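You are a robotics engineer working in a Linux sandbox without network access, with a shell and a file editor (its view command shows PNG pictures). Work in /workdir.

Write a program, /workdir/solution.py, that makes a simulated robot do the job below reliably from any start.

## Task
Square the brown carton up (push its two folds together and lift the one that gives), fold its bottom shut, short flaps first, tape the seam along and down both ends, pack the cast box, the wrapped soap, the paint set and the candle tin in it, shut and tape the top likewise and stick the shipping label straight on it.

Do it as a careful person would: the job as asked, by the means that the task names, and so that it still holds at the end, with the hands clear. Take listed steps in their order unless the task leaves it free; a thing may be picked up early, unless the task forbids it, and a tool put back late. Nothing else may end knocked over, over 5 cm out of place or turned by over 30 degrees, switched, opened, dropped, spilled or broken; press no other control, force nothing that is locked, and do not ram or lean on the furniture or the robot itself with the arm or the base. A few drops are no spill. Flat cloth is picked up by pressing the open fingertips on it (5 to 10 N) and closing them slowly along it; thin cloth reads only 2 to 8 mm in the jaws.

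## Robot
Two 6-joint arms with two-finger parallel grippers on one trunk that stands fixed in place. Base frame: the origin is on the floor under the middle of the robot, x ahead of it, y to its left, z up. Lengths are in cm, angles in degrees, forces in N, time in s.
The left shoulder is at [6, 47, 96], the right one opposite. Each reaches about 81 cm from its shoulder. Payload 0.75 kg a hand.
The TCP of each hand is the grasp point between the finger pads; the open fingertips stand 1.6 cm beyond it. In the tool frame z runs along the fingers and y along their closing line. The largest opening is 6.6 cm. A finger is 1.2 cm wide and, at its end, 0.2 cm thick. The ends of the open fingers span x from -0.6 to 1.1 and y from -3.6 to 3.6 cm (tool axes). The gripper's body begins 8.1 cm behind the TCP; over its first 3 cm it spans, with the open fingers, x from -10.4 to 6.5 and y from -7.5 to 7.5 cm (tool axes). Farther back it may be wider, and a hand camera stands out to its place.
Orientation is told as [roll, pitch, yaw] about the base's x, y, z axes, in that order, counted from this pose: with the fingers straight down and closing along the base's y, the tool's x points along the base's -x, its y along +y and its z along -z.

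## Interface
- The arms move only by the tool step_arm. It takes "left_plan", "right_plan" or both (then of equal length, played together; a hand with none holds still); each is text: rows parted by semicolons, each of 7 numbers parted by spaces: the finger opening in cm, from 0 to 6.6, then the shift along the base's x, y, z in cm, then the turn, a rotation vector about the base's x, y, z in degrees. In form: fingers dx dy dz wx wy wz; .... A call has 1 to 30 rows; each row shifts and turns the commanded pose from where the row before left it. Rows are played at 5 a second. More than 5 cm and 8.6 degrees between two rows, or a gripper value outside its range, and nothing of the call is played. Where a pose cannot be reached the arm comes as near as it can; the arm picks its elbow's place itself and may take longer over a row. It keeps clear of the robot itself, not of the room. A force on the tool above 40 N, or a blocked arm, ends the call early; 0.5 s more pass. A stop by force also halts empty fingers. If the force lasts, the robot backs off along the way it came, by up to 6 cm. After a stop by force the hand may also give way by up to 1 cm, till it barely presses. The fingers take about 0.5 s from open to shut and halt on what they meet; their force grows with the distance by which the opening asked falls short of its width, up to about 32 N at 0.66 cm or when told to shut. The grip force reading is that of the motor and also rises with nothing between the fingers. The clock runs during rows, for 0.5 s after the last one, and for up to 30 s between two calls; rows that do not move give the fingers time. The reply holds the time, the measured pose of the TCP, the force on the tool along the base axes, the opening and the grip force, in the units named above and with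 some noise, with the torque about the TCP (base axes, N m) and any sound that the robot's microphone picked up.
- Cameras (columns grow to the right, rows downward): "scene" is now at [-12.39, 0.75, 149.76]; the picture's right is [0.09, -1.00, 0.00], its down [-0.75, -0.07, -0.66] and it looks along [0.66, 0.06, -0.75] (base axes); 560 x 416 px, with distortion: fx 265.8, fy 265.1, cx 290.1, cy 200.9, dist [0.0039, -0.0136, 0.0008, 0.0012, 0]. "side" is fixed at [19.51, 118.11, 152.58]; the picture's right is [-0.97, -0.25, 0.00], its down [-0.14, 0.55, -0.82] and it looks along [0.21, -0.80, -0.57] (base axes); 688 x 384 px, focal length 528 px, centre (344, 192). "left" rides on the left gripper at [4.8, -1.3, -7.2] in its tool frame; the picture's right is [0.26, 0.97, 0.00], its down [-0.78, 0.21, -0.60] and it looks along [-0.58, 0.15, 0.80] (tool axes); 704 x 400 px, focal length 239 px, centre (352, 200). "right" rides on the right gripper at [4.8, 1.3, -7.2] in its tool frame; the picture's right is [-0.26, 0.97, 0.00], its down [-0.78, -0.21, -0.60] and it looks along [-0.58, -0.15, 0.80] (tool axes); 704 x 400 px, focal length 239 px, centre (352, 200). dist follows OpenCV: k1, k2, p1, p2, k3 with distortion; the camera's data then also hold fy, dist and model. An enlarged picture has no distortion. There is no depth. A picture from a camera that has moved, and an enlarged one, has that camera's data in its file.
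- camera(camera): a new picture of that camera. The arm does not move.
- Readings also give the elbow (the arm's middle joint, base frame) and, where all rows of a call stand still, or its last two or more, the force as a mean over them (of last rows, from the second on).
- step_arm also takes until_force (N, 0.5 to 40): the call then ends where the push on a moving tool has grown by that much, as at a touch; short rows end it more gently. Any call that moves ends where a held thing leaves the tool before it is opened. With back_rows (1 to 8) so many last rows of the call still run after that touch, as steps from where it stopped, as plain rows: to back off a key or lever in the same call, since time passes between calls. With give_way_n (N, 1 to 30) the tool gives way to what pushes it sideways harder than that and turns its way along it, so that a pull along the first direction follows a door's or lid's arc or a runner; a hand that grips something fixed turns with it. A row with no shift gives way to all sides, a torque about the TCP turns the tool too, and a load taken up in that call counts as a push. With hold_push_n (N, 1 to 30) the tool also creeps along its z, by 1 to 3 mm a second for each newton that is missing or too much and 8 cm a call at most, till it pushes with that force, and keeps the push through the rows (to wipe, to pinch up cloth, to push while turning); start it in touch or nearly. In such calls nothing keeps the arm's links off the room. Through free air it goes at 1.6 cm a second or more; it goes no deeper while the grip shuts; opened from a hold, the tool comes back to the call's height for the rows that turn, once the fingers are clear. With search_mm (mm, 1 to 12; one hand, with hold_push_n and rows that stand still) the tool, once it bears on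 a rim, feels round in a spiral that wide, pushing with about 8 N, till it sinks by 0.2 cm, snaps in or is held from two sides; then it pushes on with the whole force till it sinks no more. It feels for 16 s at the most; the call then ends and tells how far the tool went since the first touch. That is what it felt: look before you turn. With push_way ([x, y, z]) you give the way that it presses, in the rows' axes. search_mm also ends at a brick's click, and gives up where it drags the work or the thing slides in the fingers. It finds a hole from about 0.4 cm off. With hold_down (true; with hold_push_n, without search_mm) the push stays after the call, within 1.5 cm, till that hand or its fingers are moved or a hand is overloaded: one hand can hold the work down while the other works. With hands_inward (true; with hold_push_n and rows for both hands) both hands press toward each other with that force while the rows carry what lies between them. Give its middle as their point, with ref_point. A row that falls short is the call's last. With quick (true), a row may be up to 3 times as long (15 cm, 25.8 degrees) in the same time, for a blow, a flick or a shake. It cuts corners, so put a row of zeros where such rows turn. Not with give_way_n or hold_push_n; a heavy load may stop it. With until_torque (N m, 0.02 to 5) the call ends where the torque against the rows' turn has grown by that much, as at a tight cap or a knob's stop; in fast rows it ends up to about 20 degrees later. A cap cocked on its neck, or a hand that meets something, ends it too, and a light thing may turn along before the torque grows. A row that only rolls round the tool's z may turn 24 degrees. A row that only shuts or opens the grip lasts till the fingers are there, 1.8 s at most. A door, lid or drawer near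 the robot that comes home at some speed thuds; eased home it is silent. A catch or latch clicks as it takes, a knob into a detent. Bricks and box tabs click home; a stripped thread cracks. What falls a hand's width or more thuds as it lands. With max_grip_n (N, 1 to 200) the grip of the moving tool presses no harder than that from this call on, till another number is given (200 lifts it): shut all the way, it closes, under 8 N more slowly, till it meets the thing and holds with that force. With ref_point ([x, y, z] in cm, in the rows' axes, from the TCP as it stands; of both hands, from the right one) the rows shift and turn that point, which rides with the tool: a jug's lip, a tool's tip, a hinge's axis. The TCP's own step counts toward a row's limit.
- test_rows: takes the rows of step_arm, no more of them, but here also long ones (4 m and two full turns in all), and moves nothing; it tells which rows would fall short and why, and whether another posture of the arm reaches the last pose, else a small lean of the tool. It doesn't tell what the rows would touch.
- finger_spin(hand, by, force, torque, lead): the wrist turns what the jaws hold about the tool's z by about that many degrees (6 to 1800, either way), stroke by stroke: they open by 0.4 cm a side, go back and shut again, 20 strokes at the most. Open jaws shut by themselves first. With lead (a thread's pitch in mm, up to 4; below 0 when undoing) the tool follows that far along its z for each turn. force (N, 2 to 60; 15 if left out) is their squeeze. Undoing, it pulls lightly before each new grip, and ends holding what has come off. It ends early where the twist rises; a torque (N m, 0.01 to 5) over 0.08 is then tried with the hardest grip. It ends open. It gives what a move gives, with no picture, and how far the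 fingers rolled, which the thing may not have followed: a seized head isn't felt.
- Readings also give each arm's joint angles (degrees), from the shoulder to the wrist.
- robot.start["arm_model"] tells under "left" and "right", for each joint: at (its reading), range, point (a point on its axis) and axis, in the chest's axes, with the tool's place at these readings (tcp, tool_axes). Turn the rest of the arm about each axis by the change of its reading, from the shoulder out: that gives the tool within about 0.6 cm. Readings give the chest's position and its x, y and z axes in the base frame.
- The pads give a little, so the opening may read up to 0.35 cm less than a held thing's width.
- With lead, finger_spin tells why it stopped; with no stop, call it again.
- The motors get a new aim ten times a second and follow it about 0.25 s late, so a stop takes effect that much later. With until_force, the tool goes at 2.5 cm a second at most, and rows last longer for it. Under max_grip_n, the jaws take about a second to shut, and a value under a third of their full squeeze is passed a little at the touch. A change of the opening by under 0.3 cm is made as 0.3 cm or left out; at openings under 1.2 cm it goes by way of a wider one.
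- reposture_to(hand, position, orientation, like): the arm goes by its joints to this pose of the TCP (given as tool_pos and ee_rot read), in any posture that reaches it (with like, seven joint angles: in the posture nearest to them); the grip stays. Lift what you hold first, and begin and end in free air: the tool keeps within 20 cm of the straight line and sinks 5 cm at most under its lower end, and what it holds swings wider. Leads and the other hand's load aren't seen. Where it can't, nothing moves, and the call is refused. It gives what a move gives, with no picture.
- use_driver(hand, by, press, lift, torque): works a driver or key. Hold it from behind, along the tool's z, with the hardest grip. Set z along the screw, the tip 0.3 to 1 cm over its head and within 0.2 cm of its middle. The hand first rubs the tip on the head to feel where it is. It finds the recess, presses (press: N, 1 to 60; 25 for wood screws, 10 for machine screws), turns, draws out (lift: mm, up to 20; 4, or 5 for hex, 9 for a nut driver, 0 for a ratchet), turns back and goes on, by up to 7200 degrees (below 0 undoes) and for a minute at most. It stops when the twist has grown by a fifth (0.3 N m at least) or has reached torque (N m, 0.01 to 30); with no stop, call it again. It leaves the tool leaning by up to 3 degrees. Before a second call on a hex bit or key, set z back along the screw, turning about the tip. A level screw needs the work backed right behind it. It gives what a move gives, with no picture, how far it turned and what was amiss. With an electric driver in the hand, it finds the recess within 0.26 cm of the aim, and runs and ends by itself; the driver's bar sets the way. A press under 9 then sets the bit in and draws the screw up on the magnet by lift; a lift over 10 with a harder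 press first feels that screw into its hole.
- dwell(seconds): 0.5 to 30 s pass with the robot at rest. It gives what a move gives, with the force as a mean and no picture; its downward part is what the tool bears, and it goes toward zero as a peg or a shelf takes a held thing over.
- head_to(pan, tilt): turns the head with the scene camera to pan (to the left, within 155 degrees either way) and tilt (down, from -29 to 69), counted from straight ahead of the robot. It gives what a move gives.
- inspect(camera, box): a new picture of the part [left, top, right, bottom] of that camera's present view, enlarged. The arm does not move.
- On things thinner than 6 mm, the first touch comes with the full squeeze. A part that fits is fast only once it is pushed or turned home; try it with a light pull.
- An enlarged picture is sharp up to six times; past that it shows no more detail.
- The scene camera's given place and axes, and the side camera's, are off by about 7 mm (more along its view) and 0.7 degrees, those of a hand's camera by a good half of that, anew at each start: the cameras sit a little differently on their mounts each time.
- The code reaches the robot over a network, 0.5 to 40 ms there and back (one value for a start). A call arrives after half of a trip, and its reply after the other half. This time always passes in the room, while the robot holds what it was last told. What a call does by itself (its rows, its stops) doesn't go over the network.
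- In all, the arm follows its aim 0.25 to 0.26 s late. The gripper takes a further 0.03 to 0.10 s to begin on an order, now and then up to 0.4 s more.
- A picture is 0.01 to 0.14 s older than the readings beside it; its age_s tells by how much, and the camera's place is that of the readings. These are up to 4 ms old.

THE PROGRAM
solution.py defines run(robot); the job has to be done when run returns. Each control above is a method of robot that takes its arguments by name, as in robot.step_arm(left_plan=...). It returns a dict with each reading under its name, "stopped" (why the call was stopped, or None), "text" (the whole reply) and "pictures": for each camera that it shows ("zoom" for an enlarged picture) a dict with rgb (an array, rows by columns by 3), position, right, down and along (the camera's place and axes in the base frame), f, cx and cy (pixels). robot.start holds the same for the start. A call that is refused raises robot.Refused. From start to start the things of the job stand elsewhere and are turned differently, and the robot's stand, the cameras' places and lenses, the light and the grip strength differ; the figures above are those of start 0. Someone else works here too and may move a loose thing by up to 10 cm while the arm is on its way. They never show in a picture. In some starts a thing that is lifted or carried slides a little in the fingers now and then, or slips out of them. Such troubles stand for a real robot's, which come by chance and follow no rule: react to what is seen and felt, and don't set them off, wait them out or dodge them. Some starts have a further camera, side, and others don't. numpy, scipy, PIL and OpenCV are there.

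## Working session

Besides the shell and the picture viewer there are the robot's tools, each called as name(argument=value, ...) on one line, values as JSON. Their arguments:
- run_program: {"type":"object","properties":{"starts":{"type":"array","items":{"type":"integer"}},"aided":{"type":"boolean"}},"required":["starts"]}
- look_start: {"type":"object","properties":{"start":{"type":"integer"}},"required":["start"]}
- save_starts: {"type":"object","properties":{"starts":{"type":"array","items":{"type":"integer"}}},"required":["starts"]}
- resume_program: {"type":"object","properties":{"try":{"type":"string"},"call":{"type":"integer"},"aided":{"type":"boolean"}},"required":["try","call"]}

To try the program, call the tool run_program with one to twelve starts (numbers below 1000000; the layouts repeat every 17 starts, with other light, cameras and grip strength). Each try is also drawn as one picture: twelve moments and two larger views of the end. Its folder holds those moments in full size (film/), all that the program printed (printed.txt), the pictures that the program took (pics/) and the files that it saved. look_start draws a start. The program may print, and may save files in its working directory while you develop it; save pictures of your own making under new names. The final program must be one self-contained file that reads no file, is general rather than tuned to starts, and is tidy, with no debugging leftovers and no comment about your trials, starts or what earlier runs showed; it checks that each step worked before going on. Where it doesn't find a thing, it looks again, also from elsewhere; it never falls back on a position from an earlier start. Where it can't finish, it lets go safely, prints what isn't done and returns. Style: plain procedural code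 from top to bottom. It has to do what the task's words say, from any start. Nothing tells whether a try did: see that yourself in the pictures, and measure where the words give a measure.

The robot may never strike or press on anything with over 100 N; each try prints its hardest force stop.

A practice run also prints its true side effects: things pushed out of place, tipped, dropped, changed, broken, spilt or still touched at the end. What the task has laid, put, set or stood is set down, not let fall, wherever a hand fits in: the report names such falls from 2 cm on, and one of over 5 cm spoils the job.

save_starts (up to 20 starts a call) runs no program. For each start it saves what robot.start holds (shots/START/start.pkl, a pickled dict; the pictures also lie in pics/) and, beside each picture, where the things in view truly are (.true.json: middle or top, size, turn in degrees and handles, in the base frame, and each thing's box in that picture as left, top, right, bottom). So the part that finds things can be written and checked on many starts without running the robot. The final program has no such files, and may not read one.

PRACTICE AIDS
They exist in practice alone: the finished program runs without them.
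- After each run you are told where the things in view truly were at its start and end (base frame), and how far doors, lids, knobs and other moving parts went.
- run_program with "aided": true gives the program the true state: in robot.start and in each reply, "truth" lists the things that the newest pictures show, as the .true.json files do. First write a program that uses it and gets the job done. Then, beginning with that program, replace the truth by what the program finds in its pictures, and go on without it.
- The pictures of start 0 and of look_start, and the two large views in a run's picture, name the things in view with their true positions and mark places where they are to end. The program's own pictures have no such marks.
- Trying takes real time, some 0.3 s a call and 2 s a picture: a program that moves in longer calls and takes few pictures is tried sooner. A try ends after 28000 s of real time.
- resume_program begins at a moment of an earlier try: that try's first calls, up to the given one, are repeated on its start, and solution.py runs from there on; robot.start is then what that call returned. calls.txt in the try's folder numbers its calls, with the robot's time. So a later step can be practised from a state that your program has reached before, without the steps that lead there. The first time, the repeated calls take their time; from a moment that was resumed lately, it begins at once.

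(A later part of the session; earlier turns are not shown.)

run_program(starts=[273,409,290,343,275,274,410,350,419,269,413,415], aided=true)

```text
start 273: the program ran to its end; ended at 164 s after 80 calls; force stops 1, the hardest at 40 N; side effects: none; picture: runs/096_start273/film.png
truly, at the start (base frame, cm): brown carton middle [32.7, -12.4, 74.2], turned -61.0 degrees; cast box middle [27.0, 10.8, 75.5], turned -88.0 degrees; brown carton inside top [29.1, -14.4, 81.8], turned -61.0 degrees; wrapped soap middle [37.3, 16.9, 75.3], turned 11.0 degrees; paint set middle [26.4, -44.4, 75.6], turned -85.0 degrees; candle tin middle [26.5, 32.8, 75.8], turned 105.0 degrees; shipping label middle [53.3, 16.7, 81.5], turned -76.0 degrees; brown carton back wall middle [40.0, -25.5, 75.1], turned to 178.0 degrees (shut 90.0, open 0.0); brown carton back top flap middle [47.6, -21.3, 75.1], turned to 0.0 degrees (shut 90.0, open 0.0); brown carton back bottom flap middle [32.5, -29.7, 75.1], turned to 0.0 degrees (shut 90.0, open 0.0); brown carton left wall middle [31.0, -9.3, 74.8], turned to 2.0 degrees (shut 90.0, open 0.0); brown carton front top flap middle [40.3, -8.2, 74.2], turned to 0.0 degrees (shut 90.0, open 0.0); brown carton front bottom flap middle [25.2, -16.6, 74.2], turned to 0.0 degrees (shut 90.0, open 0.0); brown carton left top flap middle [38.2, -5.3, 74.8], turned to 0.0 degrees (shut 90.0, open 0.0); brown carton left bottom flap middle [23.8, -13.3, 74.8], turned to 0.0 degrees (shut 90.0, open 0.0); red tape gun middle [48.2, -49.1, 76.9], turned 18.0 degrees
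truly, at the end (base frame, cm): brown carton middle [43.0, -9.9, 74.2], turned -89.0 degrees; cast box middle [27.0, 10.8, 75.5], turned -88.0 degrees; brown carton inside top [38.7, -10.0, 81.8], turned -89.0 degrees; wrapped soap middle [37.3, 16.9, 75.3], turned 11.0 degrees; paint set middle [26.4, -44.4, 75.6], turned -85.0 degrees; candle tin middle [26.5, 32.8, 75.8], turned 105.0 degrees; shipping label middle [50.2, 25.1, 78.6], turned -159.0 degrees; red tape gun middle [48.2, -49.1, 76.9], turned 18.0 degrees; brown carton right bottom flap middle [35.0, -21.0, 81.9], turned to -0.0 degrees (shut 90.0, open 0.0)
truly, parts that move: brown carton back wall turns from 90 (shut) to 0 (open) degrees: 178 at the start, 45 to 178 on the way, 87.6 at the end; brown carton back top flap turns from 90 (shut) to 0 (open) degrees: 0 at the start, 0 to 0 on the way, 0 at the end; brown carton back bottom flap turns from 90 (shut) to 0 (open) degrees: 0 at the start, 0 to 0 on the way, 0 at the end; brown carton left wall turns from 90 (shut) to 0 (open) degrees: 2 at the start, 2 to 135 on the way, 92.4 at the end; brown carton front top flap turns from 90 (shut) to 0 (open) degrees: 0 at the start, 0 to 0.1 on the way, 0.1 at the end; brown carton front bottom flap turns from 90 (shut) to 0 (open) degrees: 0 at the start, 0 to 1.1 on the way, 1 at the end; brown carton left top flap turns from 90 (shut) to 0 (open) degrees: 0 at the start, 0 to 0 on the way, 0 at the end; brown carton left bottom flap turns from 90 (shut) to 0 (open) degrees: 0 at the start, -0.2 to 0 on the way, -0.2 at the end

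start 409: the program ran to its end; ended at 166 s after 82 calls; force stops 0; side effects: none; picture: runs/096_start409/film.png
truly, at the start (base frame, cm): brown carton middle [32.7, -12.4, 74.2], turned -61.0 degrees; cast box middle [27.0, 10.8, 75.5], turned -88.0 degrees; brown carton inside top [29.1, -14.4, 81.8], turned -61.0 degrees; wrapped soap middle [37.3, 16.9, 75.3], turned 11.0 degrees; paint set middle [26.4, -44.4, 75.6], turned -85.0 degrees; candle tin middle [26.5, 32.8, 75.8], turned 105.0 degrees; shipping label middle [53.3, 16.7, 81.5], turned -76.0 degrees; brown carton back wall middle [40.0, -25.5, 75.1], turned to 178.0 degrees (shut 90.0, open 0.0); brown carton back bottom flap middle [32.5, -29.7, 75.1], turned to 0.0 degrees (shut 90.0, open 0.0); brown carton back top flap middle [47.6, -21.3, 75.1], turned to 0.0 degrees (shut 90.0, open 0.0); brown carton front bottom flap middle [25.2, -16.6, 74.2], turned to 0.0 degrees (shut 90.0, open 0.0); brown carton left wall middle [31.0, -9.3, 74.8], turned to 2.0 degrees (shut 90.0, open 0.0); brown carton left bottom flap middle [23.8, -13.3, 74.8], turned to 0.0 degrees (shut 90.0, open 0.0); brown carton left top flap middle [38.2, -5.3, 74.8], turned to 0.0 degrees (shut 90.0, open 0.0); brown carton front top flap middle [40.3, -8.2, 74.2], turned to 0.0 degrees (shut 90.0, open 0.0); label feeder middle [55.8, 17.3, 77.7], turned -76.0 degrees
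truly, at the end (base frame, cm): brown carton middle [45.1, -11.3, 74.2], turned -82.0 degrees; cast box middle [27.0, 10.8, 75.5], turned -88.0 degrees; brown carton inside top [40.9, -11.9, 81.8], turned -82.0 degrees; wrapped soap middle [37.3, 16.9, 75.3], turned 11.0 degrees; paint set middle [26.4, -44.4, 75.6], turned -85.0 degrees; candle tin middle [26.5, 32.8, 75.8], turned 105.0 degrees; shipping label middle [53.3, 16.7, 81.5], turned -76.0 degrees; red tape gun middle [48.2, -49.1, 76.9], turned 18.0 degrees; brown carton right bottom flap middle [38.5, -23.2, 81.8], turned to 0.5 degrees (shut 90.0, open 0.0)
truly, parts that move: brown carton back wall turns from 90 (shut) to 0 (open) degrees: 178 at the start, 45 to 178 on the way, 87.7 at the end; brown carton back bottom flap turns from 90 (shut) to 0 (open) degrees: 0 at the start, 0 to 0 on the way, 0 at the end; brown carton back top flap turns from 90 (shut) to 0 (open) degrees: 0 at the start, 0 to 0 on the way, 0 at the end; brown carton front bottom flap turns from 90 (shut) to 0 (open) degrees: 0 at the start, 0 to 0.2 on the way, 0.2 at the end; brown carton left wall turns from 90 (shut) to 0 (open) degrees: 2 at the start, 2 to 135 on the way, 92.3 at the end; brown carton left bottom flap turns from 90 (shut) to 0 (open) degrees: 0 at the start, 0 to 0 on the way, 0 at the end; brown carton left top flap turns from 90 (shut) to 0 (open) degrees: 0 at the start, 0 to 0 on the way, 0 at the end; brown carton front top flap turns from 90 (shut) to 0 (open) degrees: 0 at the start, 0 to 0.5 on the way, 0.5 at the end

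start 290: the program ran to its end; ended at 196 s after 92 calls; force stops 1, the hardest at 47 N; side effects: none; picture: runs/096_start290/film.png
truly, at the start (base frame, cm): cast box middle [27.0, 10.8, 75.5], turned -88.0 degrees; brown carton inside top [29.1, -14.4, 81.8], turned -61.0 degrees; wrapped soap middle [37.3, 16.9, 75.3], turned 11.0 degrees; paint set middle [26.4, -44.4, 75.6], turned -85.0 degrees; candle tin middle [26.5, 32.8, 75.8], turned 105.0 degrees; shipping label middle [53.3, 16.7, 81.5], turned -76.0 degrees; brown carton left top flap middle [38.2, -5.3, 74.8], turned to 0.0 degrees (shut 90.0, open 0.0); brown carton left wall middle [31.0, -9.3, 74.8], turned to 2.0 degrees (shut 90.0, open 0.0); label feeder middle [55.8, 17.3, 77.7], turned -76.0 degrees; brown carton front top flap middle [40.3, -8.2, 74.2], turned to 0.0 degrees (shut 90.0, open 0.0); brown carton back bottom flap middle [32.5, -29.7, 75.1], turned to 0.0 degrees (shut 90.0, open 0.0); brown carton back wall middle [40.0, -25.5, 75.1], turned to 178.0 degrees (shut 90.0, open 0.0); brown carton front bottom flap middle [25.2, -16.6, 74.2], turned to 0.0 degrees (shut 90.0, open 0.0); brown carton back top flap middle [47.6, -21.3, 75.1], turned to 0.0 degrees (shut 90.0, open 0.0); brown carton left bottom flap middle [23.8, -13.3, 74.8], turned to 0.0 degrees (shut 90.0, open 0.0); red tape gun middle [48.2, -49.1, 76.9], turned 18.0 degrees
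truly, at the end (base frame, cm): brown carton middle [43.6, -10.9, 74.2], turned -87.0 degrees; cast box middle [27.0, 10.8, 75.5], turned -88.0 degrees; brown carton inside top [39.3, -11.1, 81.8], turned -87.0 degrees; wrapped soap middle [37.3, 16.9, 75.3], turned 11.0 degrees; paint set middle [26.4, -44.4, 75.6], turned -85.0 degrees; candle tin middle [26.5, 32.8, 75.8], turned 105.0 degrees; shipping label middle [53.3, 16.7, 81.5], turned -76.0 degrees; red tape gun middle [48.2, -49.1, 76.9], turned 18.0 degrees; brown carton right bottom flap middle [35.8, -22.2, 81.8], turned to 0.3 degrees (shut 90.0, open 0.0)
truly, parts that move: brown carton left top flap turns from 90 (shut) to 0 (open) degrees: 0 at the start, 0 to 0 on the way, 0 at the end; brown carton left wall turns from 90 (shut) to 0 (open) degrees: 2 at the start, 2 to 135 on the way, 92.5 at the end; brown carton front top flap turns from 90 (shut) to 0 (open) degrees: 0 at the start, 0 to 0.1 on the way, 0.1 at the end; brown carton back bottom flap turns from 90 (shut) to 0 (open) degrees: 0 at the start, 0 to 0 on the way, 0 at the end; brown carton back wall turns from 90 (shut) to 0 (open) degrees: 178 at the start, 45 to 178 on the way, 87.5 at the end; brown carton front bottom flap turns from 90 (shut) to 0 (open) degrees: 0 at the start, 0 to 1 on the way, 0.8 at the end; brown carton back top flap turns from 90 (shut) to 0 (open) degrees: 0 at the start, 0 to 0 on the way, 0 at the end; brown carton left bottom flap turns from 90 (shut) to 0 (open) degrees: 0 at the start, -0.1 to 0 on the way, -0.1 at the end

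start 343: the program ran to its end; ended at 192 s after 79 calls; force stops 2, the hardest at 45 N; side effects: none; picture: runs/096_start343/film.png
truly, at the start (base frame, cm): brown carton middle [39.5, -15.3, 74.2], turned -64.0 degrees; cast box middle [30.8, 26.5, 75.5], turned 46.0 degrees; brown carton inside top [35.7, -17.2, 81.8], turned -64.0 degrees; wrapped soap middle [28.6, 10.8, 75.3], turned -73.0 degrees; paint set middle [23.4, -33.4, 75.6], turned -103.0 degrees; candle tin middle [41.3, 27.5, 75.8], turned -148.0 degrees; shipping label middle [40.7, 11.0, 81.5], turned -126.0 degrees; label feeder middle [42.8, 9.5, 77.7], turned -126.0 degrees; brown carton left bottom flap middle [30.5, -15.7, 74.8], turned to 0.0 degrees (shut 90.0, open 0.0); brown carton front bottom flap middle [31.7, -19.1, 74.2], turned to 0.0 degrees (shut 90.0, open 0.0); brown carton left wall middle [37.9, -12.2, 74.8], turned to 2.0 degrees (shut 90.0, open 0.0); brown carton left top flap middle [45.4, -8.6, 74.8], turned to 0.0 degrees (shut 90.0, open 0.0); brown carton back bottom flap middle [38.2, -32.6, 75.1], turned to 0.0 degrees (shut 90.0, open 0.0); brown carton back wall middle [46.0, -28.8, 75.1], turned to 178.0 degrees (shut 90.0, open 0.0); brown carton front top flap middle [47.2, -11.6, 74.2], turned to 0.0 degrees (shut 90.0, open 0.0); brown carton right bottom flap middle [40.1, -35.6, 74.4], turned to -0.0 degrees (shut 90.0, open 0.0)
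truly, at the end (base frame, cm): brown carton middle [36.4, -16.5, 74.2], turned -80.0 degrees; cast box middle [30.8, 26.5, 75.5], turned 46.0 degrees; brown carton inside top [32.3, -17.2, 81.8], turned -80.0 degrees; wrapped soap middle [28.6, 10.8, 75.3], turned -73.0 degrees; paint set middle [23.0, -33.4, 75.6], turned -99.0 degrees; candle tin middle [41.3, 27.5, 75.8], turned -148.0 degrees; shipping label middle [40.7, 11.0, 81.5], turned -126.0 degrees; red tape gun middle [45.0, -54.9, 76.9], turned 34.0 degrees; brown carton right bottom flap middle [30.2, -28.7, 81.9], turned to -0.1 degrees (shut 90.0, open 0.0); brown carton right wall middle [38.3, -27.2, 81.9], turned to 92.1 degrees (shut 90.0, open 0.0); brown carton back bottom flap middle [27.8, -17.4, 89.6], turned to -0.9 degrees (shut 90.0, open 0.0); brown carton right top flap middle [46.4, -25.8, 81.9], turned to -0.1 degrees (shut 90.0, open 0.0); brown carton back wall middle [36.3, -15.9, 89.5], turned to 87.9 degrees (shut 90.0, open 0.0)
truly, parts that move: brown carton left bottom flap turns from 90 (shut) to 0 (open) degrees: 0 at the start, 0 to 0 on the way, 0 at the end; brown carton front bottom flap turns from 90 (shut) to 0 (open) degrees: 0 at the start, 0 to 1.3 on the way, 1.3 at the end; brown carton left wall turns from 90 (shut) to 0 (open) degrees: 2 at the start, 2 to 135 on the way, 92.1 at the end; brown carton left top flap turns from 90 (shut) to 0 (open) degrees: 0 at the start, -1.5 to 15.8 on the way, 4.8 at the end; brown carton back bottom flap turns from 90 (shut) to 0 (open) degrees: 0 at the start, -1.3 to 0 on the way, -0.9 at the end; brown carton back wall turns from 90 (shut) to 0 (open) degrees: 178 at the start, 45 to 178 on the way, 87.9 at the end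; brown carton front top flap turns from 90 (shut) to 0 (open) degrees: 0 at the start, -1.2 to 1.8 on the way, 1.2 at the end; brown carton right bottom flap turns from 90 (shut) to 0 (open) degrees: -0 at the start, -0.1 to -0 on the way, -0.1 at the end

start 275: the program ran to its end; ended at 235 s after 94 calls; force stops 0; side effects: none; picture: runs/096_start275/film.png
truly, at the start (base frame, cm): brown carton middle [39.5, -15.3, 74.2], turned -64.0 degrees; cast box middle [30.8, 26.5, 75.5], turned 46.0 degrees; brown carton inside top [35.7, -17.2, 81.8], turned -64.0 degrees; wrapped soap middle [28.6, 10.8, 75.3], turned -73.0 degrees; paint set middle [23.4, -33.4, 75.6], turned -103.0 degrees; candle tin middle [41.3, 27.5, 75.8], turned -148.0 degrees; shipping label middle [40.7, 11.0, 81.5], turned -126.0 degrees; label feeder middle [42.8, 9.5, 77.7], turned -126.0 degrees; brown carton back wall middle [46.0, -28.8, 75.1], turned to 178.0 degrees (shut 90.0, open 0.0); brown carton back bottom flap middle [38.2, -32.6, 75.1], turned to 0.0 degrees (shut 90.0, open 0.0); brown carton right bottom flap middle [40.1, -35.6, 74.4], turned to -0.0 degrees (shut 90.0, open 0.0); brown carton back top flap middle [53.7, -25.1, 75.1], turned to 0.0 degrees (shut 90.0, open 0.0); brown carton left top flap middle [45.4, -8.6, 74.8], turned to 0.0 degrees (shut 90.0, open 0.0); brown carton front bottom flap middle [31.7, -19.1, 74.2], turned to 0.0 degrees (shut 90.0, open 0.0); brown carton left wall middle [37.9, -12.2, 74.8], turned to 2.0 degrees (shut 90.0, open 0.0); brown carton front top flap middle [47.2, -11.6, 74.2], turned to 0.0 degrees (shut 90.0, open 0.0)
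truly, at the end (base frame, cm): brown carton middle [36.9, -14.5, 74.2], turned -89.0 degrees; cast box middle [30.8, 26.5, 75.5], turned 46.0 degrees; brown carton inside top [32.7, -14.6, 81.8], turned -89.0 degrees; wrapped soap middle [28.6, 10.8, 75.3], turned -73.0 degrees; paint set middle [22.6, -35.2, 75.6], turned -105.0 degrees; candle tin middle [41.3, 27.5, 75.8], turned -148.0 degrees; shipping label middle [40.9, 11.5, 81.5], turned -124.0 degrees; red tape gun middle [45.0, -54.9, 76.9], turned 34.0 degrees; brown carton right bottom flap middle [28.7, -25.6, 81.9], turned to -1.0 degrees (shut 90.0, open 0.0); brown carton right wall middle [37.0, -25.4, 81.9], turned to 92.2 degrees (shut 90.0, open 0.0); brown carton right top flap middle [45.2, -25.3, 81.8], turned to 0.6 degrees (shut 90.0, open 0.0)
truly, parts that move: brown carton back wall turns from 90 (shut) to 0 (open) degrees: 178 at the start, 45 to 178 on the way, 87.8 at the end; brown carton back bottom flap turns from 90 (shut) to 0 (open) degrees: 0 at the start, -0.1 to 0 on the way, -0.1 at the end; brown carton right bottom flap turns from 90 (shut) to 0 (open) degrees: -0 at the start, -1 to 1.1 on the way, -1 at the end; brown carton back top flap turns from 90 (shut) to 0 (open) degrees: 0 at the start, -10.5 to 0 on the way, -1.3 at the end; brown carton left top flap turns from 90 (shut) to 0 (open) degrees: 0 at the start, -1.3 to 16.2 on the way, 5.3 at the end; brown carton front bottom flap turns from 90 (shut) to 0 (open) degrees: 0 at the start, 0 to 3.1 on the way, 1.2 at the end; brown carton left wall turns from 90 (shut) to 0 (open) degrees: 2 at the start, 2 to 135 on the way, 92.2 at the end; brown carton front top flap turns from 90 (shut) to 0 (open) degrees: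 0 at the start, 0 to 1.5 on the way, 0.4 at the end

start 274: the program ran to its end; ended at 229 s after 105 calls; force stops 3, the hardest at 41 N; side effects: none; picture: runs/096_start274/film.png
truly, at the start (base frame, cm): brown carton middle [36.4, 4.0, 74.2], turned -102.0 degrees; cast box middle [34.3, 25.6, 75.5], turned 50.0 degrees; brown carton inside top [32.3, 4.9, 81.8], turned -102.0 degrees; wrapped soap middle [29.3, 37.9, 75.3], turned -9.0 degrees; paint set middle [22.9, -32.3, 75.6], turned -76.0 degrees; candle tin middle [47.3, 42.6, 75.8], turned 169.0 degrees; shipping label middle [51.3, 21.5, 81.5], turned -95.0 degrees; label feeder middle [53.9, 21.3, 77.7], turned -95.0 degrees; brown carton back bottom flap middle [24.8, -8.9, 75.1], turned to 0.0 degrees (shut 90.0, open 0.0); brown carton back wall middle [33.2, -10.7, 75.1], turned to 178.0 degrees (shut 90.0, open 0.0); brown carton front bottom flap middle [28.0, 5.8, 74.2], turned to 0.0 degrees (shut 90.0, open 0.0); brown carton left bottom flap middle [29.1, 9.1, 74.8], turned to 0.0 degrees (shut 90.0, open 0.0); brown carton left wall middle [37.2, 7.4, 74.8], turned to 2.0 degrees (shut 90.0, open 0.0); brown carton right bottom flap middle [24.4, -12.4, 74.4], turned to -0.0 degrees (shut 90.0, open 0.0); brown carton right wall middle [32.5, -14.1, 74.4], turned to 2.0 degrees (shut 90.0, open 0.0); brown carton back top flap middle [41.7, -12.5, 75.1], turned to 0.0 degrees (shut 90.0, open 0.0)
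truly, at the end (base frame, cm): brown carton middle [33.7, -6.3, 74.2], turned -83.0 degrees; cast box middle [34.3, 25.6, 75.5], turned 50.0 degrees; brown carton inside top [29.5, -6.8, 81.8], turned -83.0 degrees; wrapped soap middle [29.3, 37.9, 75.3], turned -9.0 degrees; paint set middle [22.9, -32.3, 75.6], turned -76.0 degrees; candle tin middle [47.3, 42.6, 75.8], turned 169.0 degrees; shipping label middle [51.3, 21.5, 81.5], turned -95.0 degrees; red tape gun middle [42.1, -38.9, 76.9], turned 43.0 degrees; candle jar middle [36.0, -85.5, 77.0], turned -90.0 degrees; brown carton right bottom flap middle [26.8, -18.1, 81.9], turned to -0.0 degrees (shut 90.0, open 0.0)
truly, parts that move: brown carton back bottom flap turns from 90 (shut) to 0 (open) degrees: 0 at the start, 0 to 0 on the way, 0 at the end; brown carton back wall turns from 90 (shut) to 0 (open) degrees: 178 at the start, 45 to 178 on the way, 87.8 at the end; brown carton front bottom flap turns from 90 (shut) to 0 (open) degrees: 0 at the start, 0 to 0.6 on the way, 0.5 at the end; brown carton left bottom flap turns from 90 (shut) to 0 (open) degrees: 0 at the start, 0 to 0 on the way, 0 at the end; brown carton left wall turns from 90 (shut) to 0 (open) degrees: 2 at the start, 2 to 135 on the way, 92.2 at the end; brown carton right bottom flap turns from 90 (shut) to 0 (open) degrees: -0 at the start, -0 to -0 on the way, -0 at the end; brown carton right wall turns from 90 (shut) to 0 (open) degrees: 2 at the start, 2 to 135 on the way, 92.2 at the end; brown carton back top flap turns from 90 (shut) to 0 (open) degrees: 0 at the start, 0 to 0 on the way, 0 at the end

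start 410: the program ran to its end; ended at 232 s after 110 calls; force stops 5, the hardest at 50 N; side effects: none; picture: runs/096_start410/film.png
truly, at the start (base frame, cm): brown carton middle [36.4, 4.0, 74.2], turned -102.0 degrees; cast box middle [34.3, 25.6, 75.5], turned 50.0 degrees; brown carton inside top [32.3, 4.9, 81.8], turned -102.0 degrees; wrapped soap middle [29.3, 37.9, 75.3], turned -9.0 degrees; paint set middle [22.9, -32.3, 75.6], turned -76.0 degrees; candle tin middle [47.3, 42.6, 75.8], turned 169.0 degrees; shipping label middle [51.3, 21.5, 81.5], turned -95.0 degrees; brown carton back bottom flap middle [24.8, -8.9, 75.1], turned to 0.0 degrees (shut 90.0, open 0.0); brown carton back wall middle [33.2, -10.7, 75.1], turned to 178.0 degrees (shut 90.0, open 0.0); brown carton front bottom flap middle [28.0, 5.8, 74.2], turned to 0.0 degrees (shut 90.0, open 0.0); brown carton left bottom flap middle [29.1, 9.1, 74.8], turned to 0.0 degrees (shut 90.0, open 0.0); brown carton left wall middle [37.2, 7.4, 74.8], turned to 2.0 degrees (shut 90.0, open 0.0); label feeder middle [53.9, 21.3, 77.7], turned -95.0 degrees; brown carton right wall middle [32.5, -14.1, 74.4], turned to 2.0 degrees (shut 90.0, open 0.0); brown carton back top flap middle [41.7, -12.5, 75.1], turned to 0.0 degrees (shut 90.0, open 0.0); brown carton front top flap middle [44.8, 2.1, 74.2], turned to 0.0 degrees (shut 90.0, open 0.0)
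truly, at the end (base frame, cm): brown carton middle [36.3, -6.0, 74.2], turned -99.0 degrees; cast box middle [34.3, 25.6, 75.5], turned 50.0 degrees; brown carton inside top [32.1, -5.3, 81.8], turned -99.0 degrees; wrapped soap middle [29.3, 37.9, 75.3], turned -9.0 degrees; paint set middle [22.9, -32.3, 75.6], turned -76.0 degrees; candle tin middle [47.3, 42.6, 75.8], turned 169.0 degrees; shipping label middle [51.3, 21.5, 81.5], turned -95.0 degrees; red tape gun middle [42.1, -38.9, 76.9], turned 43.0 degrees; candle jar middle [36.0, -85.5, 77.0], turned -90.0 degrees
truly, parts that move: brown carton back bottom flap turns from 90 (shut) to 0 (open) degrees: 0 at the start, 0 to 0 on the way, 0 at the end; brown carton back wall turns from 90 (shut) to 0 (open) degrees: 178 at the start, 45 to 178 on the way, 87.7 at the end; brown carton front bottom flap turns from 90 (shut) to 0 (open) degrees: 0 at the start, 0 to 0.8 on the way, 0.7 at the end; brown carton left bottom flap turns from 90 (shut) to 0 (open) degrees: 0 at the start, 0 to 0 on the way, 0 at the end; brown carton left wall turns from 90 (shut) to 0 (open) degrees: 2 at the start, 2 to 135 on the way, 92.3 at the end; brown carton right wall turns from 90 (shut) to 0 (open) degrees: 2 at the start, 2 to 135 on the way, 92.3 at the end; brown carton back top flap turns from 90 (shut) to 0 (open) degrees: 0 at the start, 0 to 0 on the way, 0 at the end; brown carton front top flap turns from 90 (shut) to 0 (open) degrees: 0 at the start, 0 to 0.5 on the way, 0.5 at the end

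start 350: the program ran to its end; ended at 188 s after 96 calls; force stops 0; side effects: none; picture: runs/096_start350/film.png
truly, at the start (base frame, cm): cast box middle [30.4, 16.9, 75.5], turned -149.0 degrees; brown carton inside top [25.1, -18.1, 81.8], turned -68.0 degrees; wrapped soap middle [34.8, 6.1, 75.3], turned 45.0 degrees; paint set middle [22.0, -46.4, 75.6], turned -85.0 degrees; candle tin middle [38.5, 31.1, 75.8], turned 73.0 degrees; shipping label middle [49.3, 10.4, 81.5], turned -72.0 degrees; label feeder middle [51.8, 11.2, 77.7], turned -72.0 degrees; brown carton left top flap middle [35.3, -10.1, 74.8], turned to 0.0 degrees (shut 90.0, open 0.0); brown carton front top flap middle [37.0, -13.2, 74.2], turned to 0.0 degrees (shut 90.0, open 0.0); brown carton left wall middle [27.7, -13.3, 74.8], turned to 2.0 degrees (shut 90.0, open 0.0); brown carton back wall middle [34.7, -30.4, 75.1], turned to 178.0 degrees (shut 90.0, open 0.0); brown carton back top flap middle [42.7, -27.1, 75.1], turned to 0.0 degrees (shut 90.0, open 0.0); brown carton back bottom flap middle [26.7, -33.6, 75.1], turned to 0.0 degrees (shut 90.0, open 0.0); brown carton left bottom flap middle [20.0, -16.4, 74.8], turned to 0.0 degrees (shut 90.0, open 0.0); brown carton front bottom flap middle [21.0, -19.8, 74.2], turned to 0.0 degrees (shut 90.0, open 0.0); leaflet middle [69.1, -23.7, 87.3], turned -94.0 degrees
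truly, at the end (base frame, cm): brown carton middle [33.4, -13.4, 74.2], turned -86.0 degrees; cast box middle [30.4, 16.9, 75.5], turned -149.0 degrees; brown carton inside top [29.2, -13.6, 81.8], turned -86.0 degrees; wrapped soap middle [51.9, 28.9, 75.3], turned 46.0 degrees; paint set middle [22.0, -46.4, 75.6], turned -85.0 degrees; candle tin middle [38.5, 31.1, 75.8], turned 73.0 degrees; shipping label middle [49.3, 10.4, 81.5], turned -72.0 degrees; red tape gun middle [45.9, -56.7, 76.9], turned 14.0 degrees; brown carton right bottom flap middle [25.8, -24.7, 81.9], turned to 0.0 degrees (shut 90.0, open 0.0); brown carton right wall middle [34.1, -24.2, 81.9], turned to 92.3 degrees (shut 90.0, open 0.0); brown carton right top flap middle [42.3, -23.6, 81.8], turned to 0.7 degrees (shut 90.0, open 0.0)
truly, parts that move: brown carton left top flap turns from 90 (shut) to 0 (open) degrees: 0 at the start, 0 to 0 on the way, 0 at the end; brown carton front top flap turns from 90 (shut) to 0 (open) degrees: 0 at the start, 0 to 0.5 on the way, 0.5 at the end; brown carton left wall turns from 90 (shut) to 0 (open) degrees: 2 at the start, 2 to 135 on the way, 92.3 at the end; brown carton back wall turns from 90 (shut) to 0 (open) degrees: 178 at the start, 45 to 178 on the way, 87.7 at the end; brown carton back top flap turns from 90 (shut) to 0 (open) degrees: 0 at the start, 0 to 0 on the way, 0 at the end; brown carton back bottom flap turns from 90 (shut) to 0 (open) degrees: 0 at the start, 0 to 0 on the way, 0 at the end; brown carton left bottom flap turns from 90 (shut) to 0 (open) degrees: 0 at the start, 0 to 2.8 on the way, 0.8 at the end; brown carton front bottom flap turns from 90 (shut) to 0 (open) degrees: 0 at the start, 0 to 0.4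 on the way, 0.4 at the end

start 419: the program ran to its end; ended at 144 s after 75 calls; force stops 0; side effects: none; picture: runs/096_start419/film.png
truly, at the start (base frame, cm): brown carton middle [36.7, 6.3, 74.2], turned -86.0 degrees; cast box middle [25.5, 25.1, 75.5], turned -113.0 degrees; brown carton inside top [32.5, 6.0, 81.8], turned -86.0 degrees; wrapped soap middle [35.7, 46.4, 75.3], turned -97.0 degrees; paint set middle [23.5, -31.2, 75.6], turned -77.0 degrees; candle tin middle [42.9, 34.3, 75.8], turned 36.0 degrees; shipping label middle [55.2, 29.6, 81.5], turned -72.0 degrees; brown carton front bottom flap middle [28.1, 5.6, 74.2], turned to 0.0 degrees (shut 90.0, open 0.0); brown carton left bottom flap middle [28.2, 9.2, 74.8], turned to 0.0 degrees (shut 90.0, open 0.0); brown carton back bottom flap middle [29.2, -9.3, 75.1], turned to 0.0 degrees (shut 90.0, open 0.0); brown carton left wall middle [36.4, 9.8, 74.8], turned to 2.0 degrees (shut 90.0, open 0.0); brown carton back wall middle [37.8, -8.6, 75.1], turned to 178.0 degrees (shut 90.0, open 0.0); brown carton front top flap middle [45.3, 7.0, 74.2], turned to 0.0 degrees (shut 90.0, open 0.0); brown carton left top flap middle [44.6, 10.5, 74.8], turned to 0.0 degrees (shut 90.0, open 0.0); brown carton back top flap middle [46.4, -8.0, 75.1], turned to 0.0 degrees (shut 90.0, open 0.0); label feeder middle [57.6, 30.4, 77.7], turned -72.0 degrees
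truly, at the end (base frame, cm): brown carton middle [36.2, 4.0, 74.2], turned -84.0 degrees; cast box middle [25.3, 27.3, 75.5], turned -109.0 degrees; brown carton inside top [32.0, 3.6, 81.8], turned -84.0 degrees; wrapped soap middle [35.7, 46.4, 75.3], turned -97.0 degrees; paint set middle [23.5, -31.2, 75.6], turned -77.0 degrees; candle tin middle [42.9, 34.3, 75.8], turned 36.0 degrees; shipping label middle [55.2, 29.6, 81.5], turned -72.0 degrees; candle jar middle [36.0, -80.5, 77.0], turned -90.0 degrees; red tape gun middle [44.1, -37.9, 76.9], turned 16.0 degrees; candle jar middle [45.5, -80.5, 77.0], turned -90.0 degrees
truly, parts that move: brown carton front bottom flap turns from 90 (shut) to 0 (open) degrees: 0 at the start, 0 to 0.8 on the way, 0.7 at the end; brown carton left bottom flap turns from 90 (shut) to 0 (open) degrees: 0 at the start, 0 to 0 on the way, 0 at the end; brown carton back bottom flap turns from 90 (shut) to 0 (open) degrees: 0 at the start, 0 to 0 on the way, 0 at the end; brown carton left wall turns from 90 (shut) to 0 (open) degrees: 2 at the start, 2 to 135 on the way, 92.2 at the end; brown carton back wall turns from 90 (shut) to 0 (open) degrees: 178 at the start, 45 to 178 on the way, 87.8 at the end; brown carton front top flap turns from 90 (shut) to 0 (open) degrees: 0 at the start, 0 to 0.1 on the way, 0.1 at the end; brown carton left top flap turns from 90 (shut) to 0 (open) degrees: 0 at the start, 0 to 0 on the way, 0 at the end; brown carton back top flap turns from 90 (shut) to 0 (open) degrees: 0 at the start, 0 to 0 on the way, 0 at the end

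start 269: the program ran to its end; ended at 165 s after 82 calls; force stops 1, the hardest at 43 N; side effects: none; picture: runs/096_start269/film.png
truly, at the start (base frame, cm): brown carton middle [31.1, 1.4, 74.2], turned -89.0 degrees; cast box middle [39.6, 28.5, 75.5], turned 8.0 degrees; brown carton inside top [26.9, 1.4, 81.8], turned -89.0 degrees; wrapped soap middle [36.6, 18.1, 75.3], turned -6.0 degrees; paint set middle [22.7, -34.1, 75.6], turned -77.0 degrees; candle tin middle [26.5, 24.0, 75.8], turned -77.0 degrees; shipping label middle [52.4, 29.4, 81.5], turned -103.0 degrees; brown carton back wall middle [31.2, -13.6, 75.1], turned to 178.0 degrees (shut 90.0, open 0.0); brown carton back top flap middle [39.9, -13.5, 75.1], turned to 0.0 degrees (shut 90.0, open 0.0); brown carton back bottom flap middle [22.6, -13.7, 75.1], turned to 0.0 degrees (shut 90.0, open 0.0); brown carton front top flap middle [39.7, 1.5, 74.2], turned to 0.0 degrees (shut 90.0, open 0.0); brown carton left wall middle [31.0, 4.9, 74.8], turned to 2.0 degrees (shut 90.0, open 0.0); brown carton left top flap middle [39.3, 5.0, 74.8], turned to 0.0 degrees (shut 90.0, open 0.0); brown carton front bottom flap middle [22.4, 1.3, 74.2], turned to 0.0 degrees (shut 90.0, open 0.0); brown carton left bottom flap middle [22.8, 4.8, 74.8], turned to 0.0 degrees (shut 90.0, open 0.0); label feeder middle [54.9, 28.8, 77.7], turned -103.0 degrees
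truly, at the end (base frame, cm): brown carton middle [31.3, -6.8, 74.2], turned -86.0 degrees; cast box middle [39.6, 28.5, 75.5], turned 8.0 degrees; brown carton inside top [27.1, -7.1, 81.8], turned -86.0 degrees; wrapped soap middle [36.6, 18.1, 75.3], turned -6.0 degrees; paint set middle [22.7, -34.1, 75.6], turned -77.0 degrees; candle tin middle [26.5, 24.0, 75.8], turned -77.0 degrees; shipping label middle [52.4, 29.4, 81.5], turned -103.0 degrees; red tape gun middle [44.4, -42.0, 76.9], turned 28.0 degrees; candle jar middle [36.0, -85.5, 77.0], turned -90.0 degrees; brown carton right bottom flap middle [23.9, -18.2, 81.9], turned to 0.1 degrees (shut 90.0, open 0.0)
truly, parts that move: brown carton back wall turns from 90 (shut) to 0 (open) degrees: 178 at the start, 45 to 178 on the way, 87.7 at the end; brown carton back top flap turns from 90 (shut) to 0 (open) degrees: 0 at the start, 0 to 0 on the way, 0 at the end; brown carton back bottom flap turns from 90 (shut) to 0 (open) degrees: 0 at the start, 0 to 0 on the way, 0 at the end; brown carton front top flap turns from 90 (shut) to 0 (open) degrees: 0 at the start, 0 to 0.1 on the way, 0.1 at the end; brown carton left wall turns from 90 (shut) to 0 (open) degrees: 2 at the start, 2 to 135 on the way, 92.3 at the end; brown carton left top flap turns from 90 (shut) to 0 (open) degrees: 0 at the start, 0 to 0 on the way, 0 at the end; brown carton front bottom flap turns from 90 (shut) to 0 (open) degrees: 0 at the start, 0 to 0.5 on the way, 0.5 at the end; brown carton left bottom flap turns from 90 (shut) to 0 (open) degrees: 0 at the start, 0 to 0 on the way, 0 at the end

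start 413: the program ran to its end; ended at 114 s after 60 calls; force stops 0; side effects: none; picture: runs/096_start413/film.png
truly, at the start (base frame, cm): brown carton middle [35.5, -2.5, 74.2], turned -90.0 degrees; cast box middle [25.5, 17.5, 75.5], turned -88.0 degrees; brown carton inside top [31.3, -2.5, 81.8], turned -90.0 degrees; wrapped soap middle [36.0, 25.9, 75.3], turned 129.0 degrees; paint set middle [24.5, -37.0, 75.6], turned -88.0 degrees; candle tin middle [30.4, 36.7, 75.8], turned 179.0 degrees; shipping label middle [47.5, 23.0, 81.5], turned -90.0 degrees; label feeder middle [50.1, 23.0, 77.7], turned -90.0 degrees; brown carton back wall middle [35.5, -17.5, 75.1], turned to 178.0 degrees (shut 90.0, open 0.0); brown carton back bottom flap middle [26.9, -17.5, 75.1], turned to 0.0 degrees (shut 90.0, open 0.0); brown carton left wall middle [35.5, 1.0, 74.8], turned to 2.0 degrees (shut 90.0, open 0.0); brown carton front bottom flap middle [26.9, -2.5, 74.2], turned to 0.0 degrees (shut 90.0, open 0.0); brown carton left bottom flap middle [27.3, 1.0, 74.8], turned to 0.0 degrees (shut 90.0, open 0.0); brown carton back top flap middle [44.1, -17.5, 75.1], turned to 0.0 degrees (shut 90.0, open 0.0); brown carton front top flap middle [44.1, -2.5, 74.2], turned to 0.0 degrees (shut 90.0, open 0.0); brown carton left top flap middle [43.7, 1.0, 74.8], turned to 0.0 degrees (shut 90.0, open 0.0)
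truly, at the end (base frame, cm): brown carton middle [35.4, -4.6, 74.2], turned -91.0 degrees; cast box middle [25.5, 17.5, 75.5], turned -88.0 degrees; brown carton inside top [31.2, -4.5, 81.8], turned -91.0 degrees; wrapped soap middle [36.0, 25.9, 75.3], turned 129.0 degrees; paint set middle [24.5, -37.0, 75.6], turned -88.0 degrees; candle tin middle [30.4, 36.7, 75.8], turned 179.0 degrees; shipping label middle [47.5, 23.0, 81.5], turned -90.0 degrees; red tape gun middle [42.9, -44.4, 76.9], turned 32.0 degrees
truly, parts that move: brown carton back wall turns from 90 (shut) to 0 (open) degrees: 178 at the start, 45 to 178 on the way, 87.7 at the end; brown carton back bottom flap turns from 90 (shut) to 0 (open) degrees: 0 at the start, 0 to 0 on the way, 0 at the end; brown carton left wall turns from 90 (shut) to 0 (open) degrees: 2 at the start, 2 to 135 on the way, 92.3 at the end; brown carton front bottom flap turns from 90 (shut) to 0 (open) degrees: 0 at the start, 0 to 0.8 on the way, 0.8 at the end; brown carton left bottom flap turns from 90 (shut) to 0 (open) degrees: 0 at the start, -0.3 to 0 on the way, -0.3 at the end; brown carton back top flap turns from 90 (shut) to 0 (open) degrees: 0 at the start, 0 to 0 on the way, 0 at the end; brown carton front top flap turns from 90 (shut) to 0 (open) degrees: 0 at the start, 0 to 0.1 on the way, 0.1 at the end; brown carton left top flap turns from 90 (shut) to 0 (open) degrees: 0 at the start, 0 to 0 on the way, 0 at the end

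start 415: the program ran to its end; ended at 162 s after 80 calls; force stops 1, the hardest at 40 N; side effects: none; picture: runs/096_start415/film.png
truly, at the start (base frame, cm): brown carton middle [31.8, -5.5, 74.2], turned -94.0 degrees; cast box middle [25.9, 20.0, 75.5], turned -113.0 degrees; brown carton inside top [27.6, -5.2, 81.8], turned -94.0 degrees; wrapped soap middle [37.6, 21.9, 75.3], turned 90.0 degrees; paint set middle [29.0, -36.6, 75.6], turned -65.0 degrees; candle tin middle [28.1, 34.4, 75.8], turned 0.0 degrees; shipping label middle [51.4, 22.2, 81.5], turned -62.0 degrees; brown carton back wall middle [30.8, -20.4, 75.1], turned to 178.0 degrees (shut 90.0, open 0.0); brown carton left wall middle [32.0, -2.0, 74.8], turned to 2.0 degrees (shut 90.0, open 0.0); brown carton back top flap middle [39.4, -21.0, 75.1], turned to 0.0 degrees (shut 90.0, open 0.0); brown carton front top flap middle [40.4, -6.0, 74.2], turned to 0.0 degrees (shut 90.0, open 0.0); brown carton left top flap middle [40.3, -2.5, 74.8], turned to 0.0 degrees (shut 90.0, open 0.0); brown carton back bottom flap middle [22.2, -19.9, 75.1], turned to 0.0 degrees (shut 90.0, open 0.0); brown carton right wall middle [30.6, -24.0, 74.4], turned to 2.0 degrees (shut 90.0, open 0.0); brown carton front bottom flap middle [23.2, -4.9, 74.2], turned to 0.0 degrees (shut 90.0, open 0.0); brown carton left bottom flap middle [23.8, -1.4, 74.8], turned to 0.0 degrees (shut 90.0, open 0.0)
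truly, at the end (base frame, cm): brown carton middle [38.9, -6.6, 74.2], turned -96.0 degrees; cast box middle [25.9, 20.0, 75.5], turned -113.0 degrees; brown carton inside top [34.7, -6.1, 81.8], turned -96.0 degrees; wrapped soap middle [37.6, 21.9, 75.3], turned 90.0 degrees; paint set middle [29.0, -36.6, 75.6], turned -65.0 degrees; candle tin middle [28.1, 34.4, 75.8], turned 0.0 degrees; shipping label middle [51.4, 22.2, 81.5], turned -62.0 degrees; red tape gun middle [53.3, -45.9, 76.9], turned 14.0 degrees
truly, parts that move: brown carton back wall turns from 90 (shut) to 0 (open) degrees: 178 at the start, 45 to 178 on the way, 87.8 at the end; brown carton left wall turns from 90 (shut) to 0 (open) degrees: 2 at the start, 2 to 135 on the way, 92.2 at the end; brown carton back top flap turns from 90 (shut) to 0 (open) degrees: 0 at the start, 0 to 0 on the way, 0 at the end; brown carton front top flap turns from 90 (shut) to 0 (open) degrees: 0 at the start, 0 to 0.1 on the way, 0.1 at the end; brown carton left top flap turns from 90 (shut) to 0 (open) degrees: 0 at the start, 0 to 0 on the way, 0 at the end; brown carton back bottom flap turns from 90 (shut) to 0 (open) degrees: 0 at the start, 0 to 0 on the way, 0 at the end; brown carton right wall turns from 90 (shut) to 0 (open) degrees: 2 at the start, 2 to 135 on the way, 92.2 at the end; brown carton front bottom flap turns from 90 (shut) to 0 (open) degrees: 0 at the start, 0 to 0.8 on the way, 0.7 at the end
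```

```bash
cd /workdir; for s in 273 409 290 343 275 274 410 350 419 269 413 415; do echo "--- $s"; ./lgs 096_start$s 2 2 | grep -E "tube|forced|!|risen |FAILED|END" | sed -E 's/ (l|r) e\([^)]*\) F\([^)]*\)( w0.0)?//g' | cut -c1-130; done
```

```text
--- 273
 31 tube 2 err [0.39 0.4 0.39] 0.93 | (32.7,-12.4,74.2) -61 0
 39 tube 2 err [0.4 0.5 0.5] 0.98 | (40.6,-7.5,74.2) -61 0
 48 forced abort; astride from 8
 49 risen lw=12 | (40.0,-7.2,74.2) -62 0
 52 tube 14 err [-0.01 0.34 0.63] 1.00 | (40.0,-7.2,74.2) -62 0
 60 ! raise_walls<square_up row 25 (right hand): F passed its limit at 40 N (the reading 
 60 risen lw=56 | (43.5,-8.4,76.7) -85 14
 64 tube 18 err [ 0.29 0.56 -0.27] 0.98 | (42.5,-8.5,74.2) -89 0
 72 risen | (43.1,-14.0,74.2) -89 0
 80 tube 90 err [0.23 1.02 0.65] 0.96 | (43.0,-9.9,74.2) -89 0
 80 == END t=164 wall=377 | (43.0,-9.9,74.2) -89 0
--- 409
 31 tube 2 err [0.49 0.54 0.46] 0.93 | (32.7,-12.4,74.2) -61 0
 39 tube 2 err [0.5 0.56 0.7 ] 0.99 | (40.7,-6.2,74.2) -61 0
 48 forced abort; astride from 16
 49 risen lw=10 | (40.5,-5.9,74.2) -60 0
 52 tube 10 err [0.51 0.61 0.46] 1.00 | (40.5,-5.9,74.2) -60 0
 62 risen lw=39 | (44.4,-9.9,79.8) -81 28
 66 tube 22 err [0.35 0.74 0.46] 1.00 | (44.4,-11.0,74.2) -83 0
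 74 risen lw=94 | (45.4,-13.6,74.5) -81 2
 82 tube 90 err [0.22 1.09 0.26] 0.96 | (45.1,-11.3,74.2) -82 0
 82 == END t=166 wall=381 | (45.1,-11.3,74.2) -82 0
--- 290
 31 tube 2 err [0.43 0.46 0.23] 0.93 | (32.7,-12.4,74.2) -61 0
 39 tube 2 err [ 0.36 0.54 -0.02] 0.99 | (39.0,-4.6,74.2) -60 0
 48 forced abort; astride from 8
 49 risen lw=10 | (38.2,-4.2,74.2) -62 0
 52 tube 10 err [0.42 0.54 0.73] 1.00 | (38.2,-4.2,74.2) -62 0
 60 ! raise_walls<square_up row 26 (right hand): F passed its limit at 47 N (the reading 
 60 risen lw=54 | (43.7,-11.1,76.7) -82 11
 64 tube 18 err [ 0.34 0.53 -0.07] 0.99 | (42.6,-11.0,74.2) -87 0
 72 risen lw=76 | (44.0,-13.1,75.4) -86 7
 76 tube 26 err [-0.06 0.6 0.61] 0.99 | (43.2,-13.5,74.2) -89 0
 84 risen lw=94 | (43.8,-13.3,74.2) -87 0
 92 tube 90 err [0.22 0.93 0.03] 0.93 | (43.6,-10.9,74.2) -87 0
 92 == END t=196 wall=420 | (43.6,-10.9,74.2) -87 0
--- 343
 31 tube 2 err [-0.37 0. -0.35] 1.00 | (39.5,-15.3,74.2) -64 0
 39 tube 2 err [-0.26 0.06 -0.24] 0.98 | (34.9,-12.2,74.2) -76 0
 48 forced abort; astride from 8
 49 risen lw=10 | (34.5,-11.6,74.2) -79 0
 52 tube 10 err [-0.29 0.05 -0.08] 0.96 | (34.5,-11.6,74.2) -79 0
 60 ! raise_walls<square_up row 19 (left hand): F passed its limit at 40 N (the readings 
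 60 risen lw=24 | (36.0,-16.5,77.7) -80 18
 61 ! square_up<drive row 6 (right hand): F passed its limit at 45 N (the readings 
 64 tube 14 err [-0.75 0.15 0.28] 0.97 | (35.6,-15.3,74.2) -78 0
 71 risen lw=93 | (36.9,-20.8,74.5) -77 2
 79 tube 90 err [-0.49 0.29 -0.96] 0.95 | (36.4,-16.5,74.2) -80 0
 79 == END t=192 wall=460 | (36.4,-16.5,74.2) -80 0
--- 275
 31 tube 2 err [-0.43 0. -0.24] 0.99 | (39.5,-15.3,74.2) -64 0
 39 tube 2 err [-0.34 0. 0.29] 0.97 | (36.1,-11.0,74.2) -81 0
 50 risen | (36.1,-10.9,74.2) -81 0
 53 tube 2 err [-0.27 0.02 -0.43] 0.97 | (36.1,-10.9,74.2) -81 0
 62 forced abort; astride from 8
 63 risen lw=17 | (35.7,-10.3,74.5) -86 3
 66 tube 18 err [-0.35 -0.12 1.17] 0.98 | (35.7,-10.3,74.5) -86 3
 74 risen lw=84 | (37.3,-19.1,74.9) -84 4
 78 tube 30 err [-0.84 0.12 0.2 ] 0.98 | (36.8,-19.3,74.2) -86 0
 86 risen | (37.1,-19.0,74.2) -84 0
 94 tube 90 err [-0.48 0.35 -0.4 ] 0.97 | (36.9,-14.5,74.2) -89 0
 94 == END t=235 wall=534 | (36.9,-14.5,74.2) -89 0
--- 274
 31 tube 2 err [0.54 0.21 1.1 ] 0.94 | (36.4,4.0,74.2) -102 0
 39 tube 2 err [0.5 0.24 1.73] 0.93 | (35.7,6.2,74.2) -103 0
 48 forced abort; astride from 8
 49 risen lw=8 rw=8 | (35.3,7.1,74.2) -102 0
 52 tube 10 err [0.46 0.31 0.47] 0.94 | (35.3,7.1,74.2) -102 0
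 61 ! raise_walls<square_up row 12 (right hand): F passed its limit at 41 N (the reading 
 61 risen lw=52 rw=51 | (33.7,-3.5,76.8) -85 13
 65 tube 18 err [0.42 0.2 0.47] 0.90 | (33.0,-3.6,74.2) -88 0
 73 ! raise_walls<square_up row 11 (right hand): F passed its limit at 40 N (the reading 
 73 risen lw=57 rw=57 | (33.8,-2.8,75.9) -85 9
 77 tube 18 err [0.96 0.24 0.97] 0.91 | (32.7,-2.7,74.2) -90 0
 85 ! raise_walls<square_up row 21 (right hand): F passed its limit at 40 N (the reading 
 85 risen lw=61 rw=61 | (33.9,-5.0,75.8) -83 9
 89 tube 22 err [ 0.67 0.1 -0.51] 0.90 rw=20 | (32.7,-4.8,74.2) -88 0
 97 risen lw=96 rw=96 | (33.5,-5.0,74.2) -83 0
105 tube 90 err [ 0.79 0.72 -0.32] 0.94 | (33.7,-6.3,74.2) -83 0
105 == END t=229 wall=491 | (33.7,-6.3,74.2) -83 0
--- 410
 31 tube 2 err [0.35 0.19 1.01] 0.95 | (36.4,4.0,74.2) -102 0
 39 tube 2 err [0.46 0.14 0.3 ] 0.95 | (37.3,0.0,74.2) -102 0
 43 ! raise_walls<square_up row 2 (right hand): F passed its limit at 41 N (the readings 
 43 risen | (37.3,0.0,74.2) -102 0
 46 tube 2 err [0.47 0.2 0.34] 0.97 | (37.3,0.0,74.2) -102 0
 50 ! raise_walls<square_up row 2 (right hand): F passed its limit at 48 N (the readings 
 50 risen | (37.3,0.0,74.2) -102 0
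 53 tube 2 err [0.43 0.18 0.5 ] 0.97 | (37.3,0.0,74.2) -102 0
 57 ! raise_walls<square_up row 2 (right hand): F passed its limit at 50 N (the readings 
 57 risen | (37.3,0.0,74.2) -102 0
 60 tube 2 err [0.47 0.18 0.39] 0.97 | (37.3,0.0,74.2) -102 0
 64 ! raise_walls<square_up row 2 (right hand): F passed its limit at 49 N (the readings 
 64 risen | (37.3,0.0,74.2) -102 0
 67 tube 2 err [0.42 0.13 0.66] 0.97 | (37.3,0.0,74.2) -102 0
 72 ! raise_walls<square_up row 2 (right hand): F passed its limit at 41 N (the readings 
 76 forced abort; astride from 16
 77 risen lw=10 rw=10 | (37.0,0.8,74.5) -103 2
 80 tube 10 err [0.49 0.12 1.66] 0.97 | (37.0,0.8,74.2) -103 0
 90 risen lw=39 rw=39 | (36.6,-3.6,79.8) -99 28
 94 tube 26 err [-0.09 0.14 1.26] 0.96 rw=23 | (36.2,-4.6,74.2) -101 0
102 risen lw=95 rw=94 | (36.8,-4.5,74.2) -100 0
110 tube 90 err [0.31 0.68 0.68] 0.97 | (36.3,-6.0,74.2) -99 0
110 == END t=232 wall=505 | (36.3,-6.0,74.2) -99 0
--- 350
 45 tube 2 err [-0.14 -0.2 -1.13] 0.90 | (29.0,-16.5,74.2) -68 0
 53 tube 2 err [-0.24 -0.28 -0.84] 0.93 | (32.1,-14.1,74.2) -67 0
 62 forced abort; astride from 16
 63 risen lw=10 | (31.7,-13.3,74.2) -69 0
 66 tube 10 err [-0.15 -0.24 -1.18] 0.93 | (31.7,-13.3,74.2) -69 0
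 76 risen lw=38 | (32.4,-14.8,80.1) -89 29
 80 tube 22 err [-0.17 -0.36 -0.68] 0.91 | (32.8,-16.0,74.2) -87 0
 88 risen | (33.5,-15.8,74.2) -86 0
 96 tube 90 err [-0.11 0.1 -0.59] 0.93 | (33.4,-13.4,74.2) -86 0
 96 == END t=188 wall=419 | (33.4,-13.4,74.2) -86 0
--- 419
 31 tube 2 err [0.6 0.2 0.51] 1.00 | (36.7,6.3,74.2) -86 0
 43 risen | (36.2,10.2,74.2) -85 0
 46 tube 2 err [ 0.67 0.17 -0.14] 1.00 | (36.2,10.2,74.2) -85 0
 55 forced abort; astride from 8
 56 risen lw=9 | (35.5,11.1,74.2) -88 0
 59 tube 10 err [ 0.64 0.23 -0.28] 0.99 | (35.5,11.1,74.2) -88 0
 67 risen lw=96 | (36.2,5.0,74.2) -84 0
 75 tube 90 err [ 0.42 0.59 -0.03] 0.96 | (36.2,4.0,74.2) -84 0
 75 == END t=144 wall=317 | (36.2,4.0,74.2) -84 0
--- 269
 31 tube 2 err [ 0.56 -0.04 0.01] 0.86 | (31.1,1.4,74.2) -89 0
 35 ! raise_walls<square_up row 2 (right hand): F passed its limit at 43 N (the readings 
 35 risen | (31.1,1.4,74.2) -89 0
 38 tube 2 err [0.57 0.02 0.01] 0.86 | (31.1,1.4,74.2) -89 0
 47 forced abort; astride from 16
 48 risen lw=9 | (30.9,2.4,74.2) -88 0
 51 tube 2 err [ 1.64 -0.24 1.66] 0.88 | (30.9,2.4,74.2) -88 0
 62 risen lw=37 | (31.7,-8.2,79.6) -86 29
 66 tube 18 err [ 0.89 -0.09 0.55] 0.87 | (31.5,-9.3,74.2) -87 0
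 74 risen lw=93 | (31.7,-9.4,74.2) -86 0
 82 tube 90 err [0.52 0.7 0.56] 0.88 | (31.3,-6.8,74.2) -86 0
 82 == END t=165 wall=356 | (31.3,-6.8,74.2) -86 0
--- 413
 31 tube 2 err [0.7 0.14 0. ] 0.97 | (35.5,-2.5,74.2) -90 0
 40 forced abort; astride from 8
 41 risen lw=8 | (35.1,-1.7,74.2) -92 0
 44 tube 10 err [0.32 0.28 1.17] 0.95 | (35.1,-1.7,74.2) -92 0
 52 risen lw=94 | (35.4,-7.5,74.2) -90 0
 60 tube 90 err [ 0.55 0.62 -0.18] 0.97 | (35.4,-4.6,74.2) -91 0
 60 == END t=114 wall=278 | (35.4,-4.6,74.2) -91 0
--- 415
 31 tube 2 err [0.58 0.19 1.6 ] 0.85 | (31.8,-5.5,74.2) -94 0
 39 tube 2 err [0.52 0.3 0.89] 0.99 | (38.8,-4.1,74.2) -94 0
 48 forced abort; astride from 8
 49 risen lw=9 rw=9 | (38.5,-3.0,74.2) -95 0
 52 tube 10 err [0.42 0.4 0.76] 1.00 | (38.5,-3.0,74.2) -95 0
 60 ! raise_walls<square_up row 23 (right hand): F passed its limit at 40 N (the reading 
 60 risen lw=55 rw=55 | (39.6,-7.4,76.2) -94 11
 64 tube 18 err [0.11 0.38 1.37] 1.00 rw=17 | (38.6,-7.2,74.2) -98 0
 72 risen lw=93 rw=93 | (39.1,-6.7,74.2) -97 0
 80 tube 90 err [0.4 0.83 0.39] 0.96 | (38.9,-6.6,74.2) -96 0
 80 == END t=162 wall=362 | (38.9,-6.6,74.2) -96 0
```

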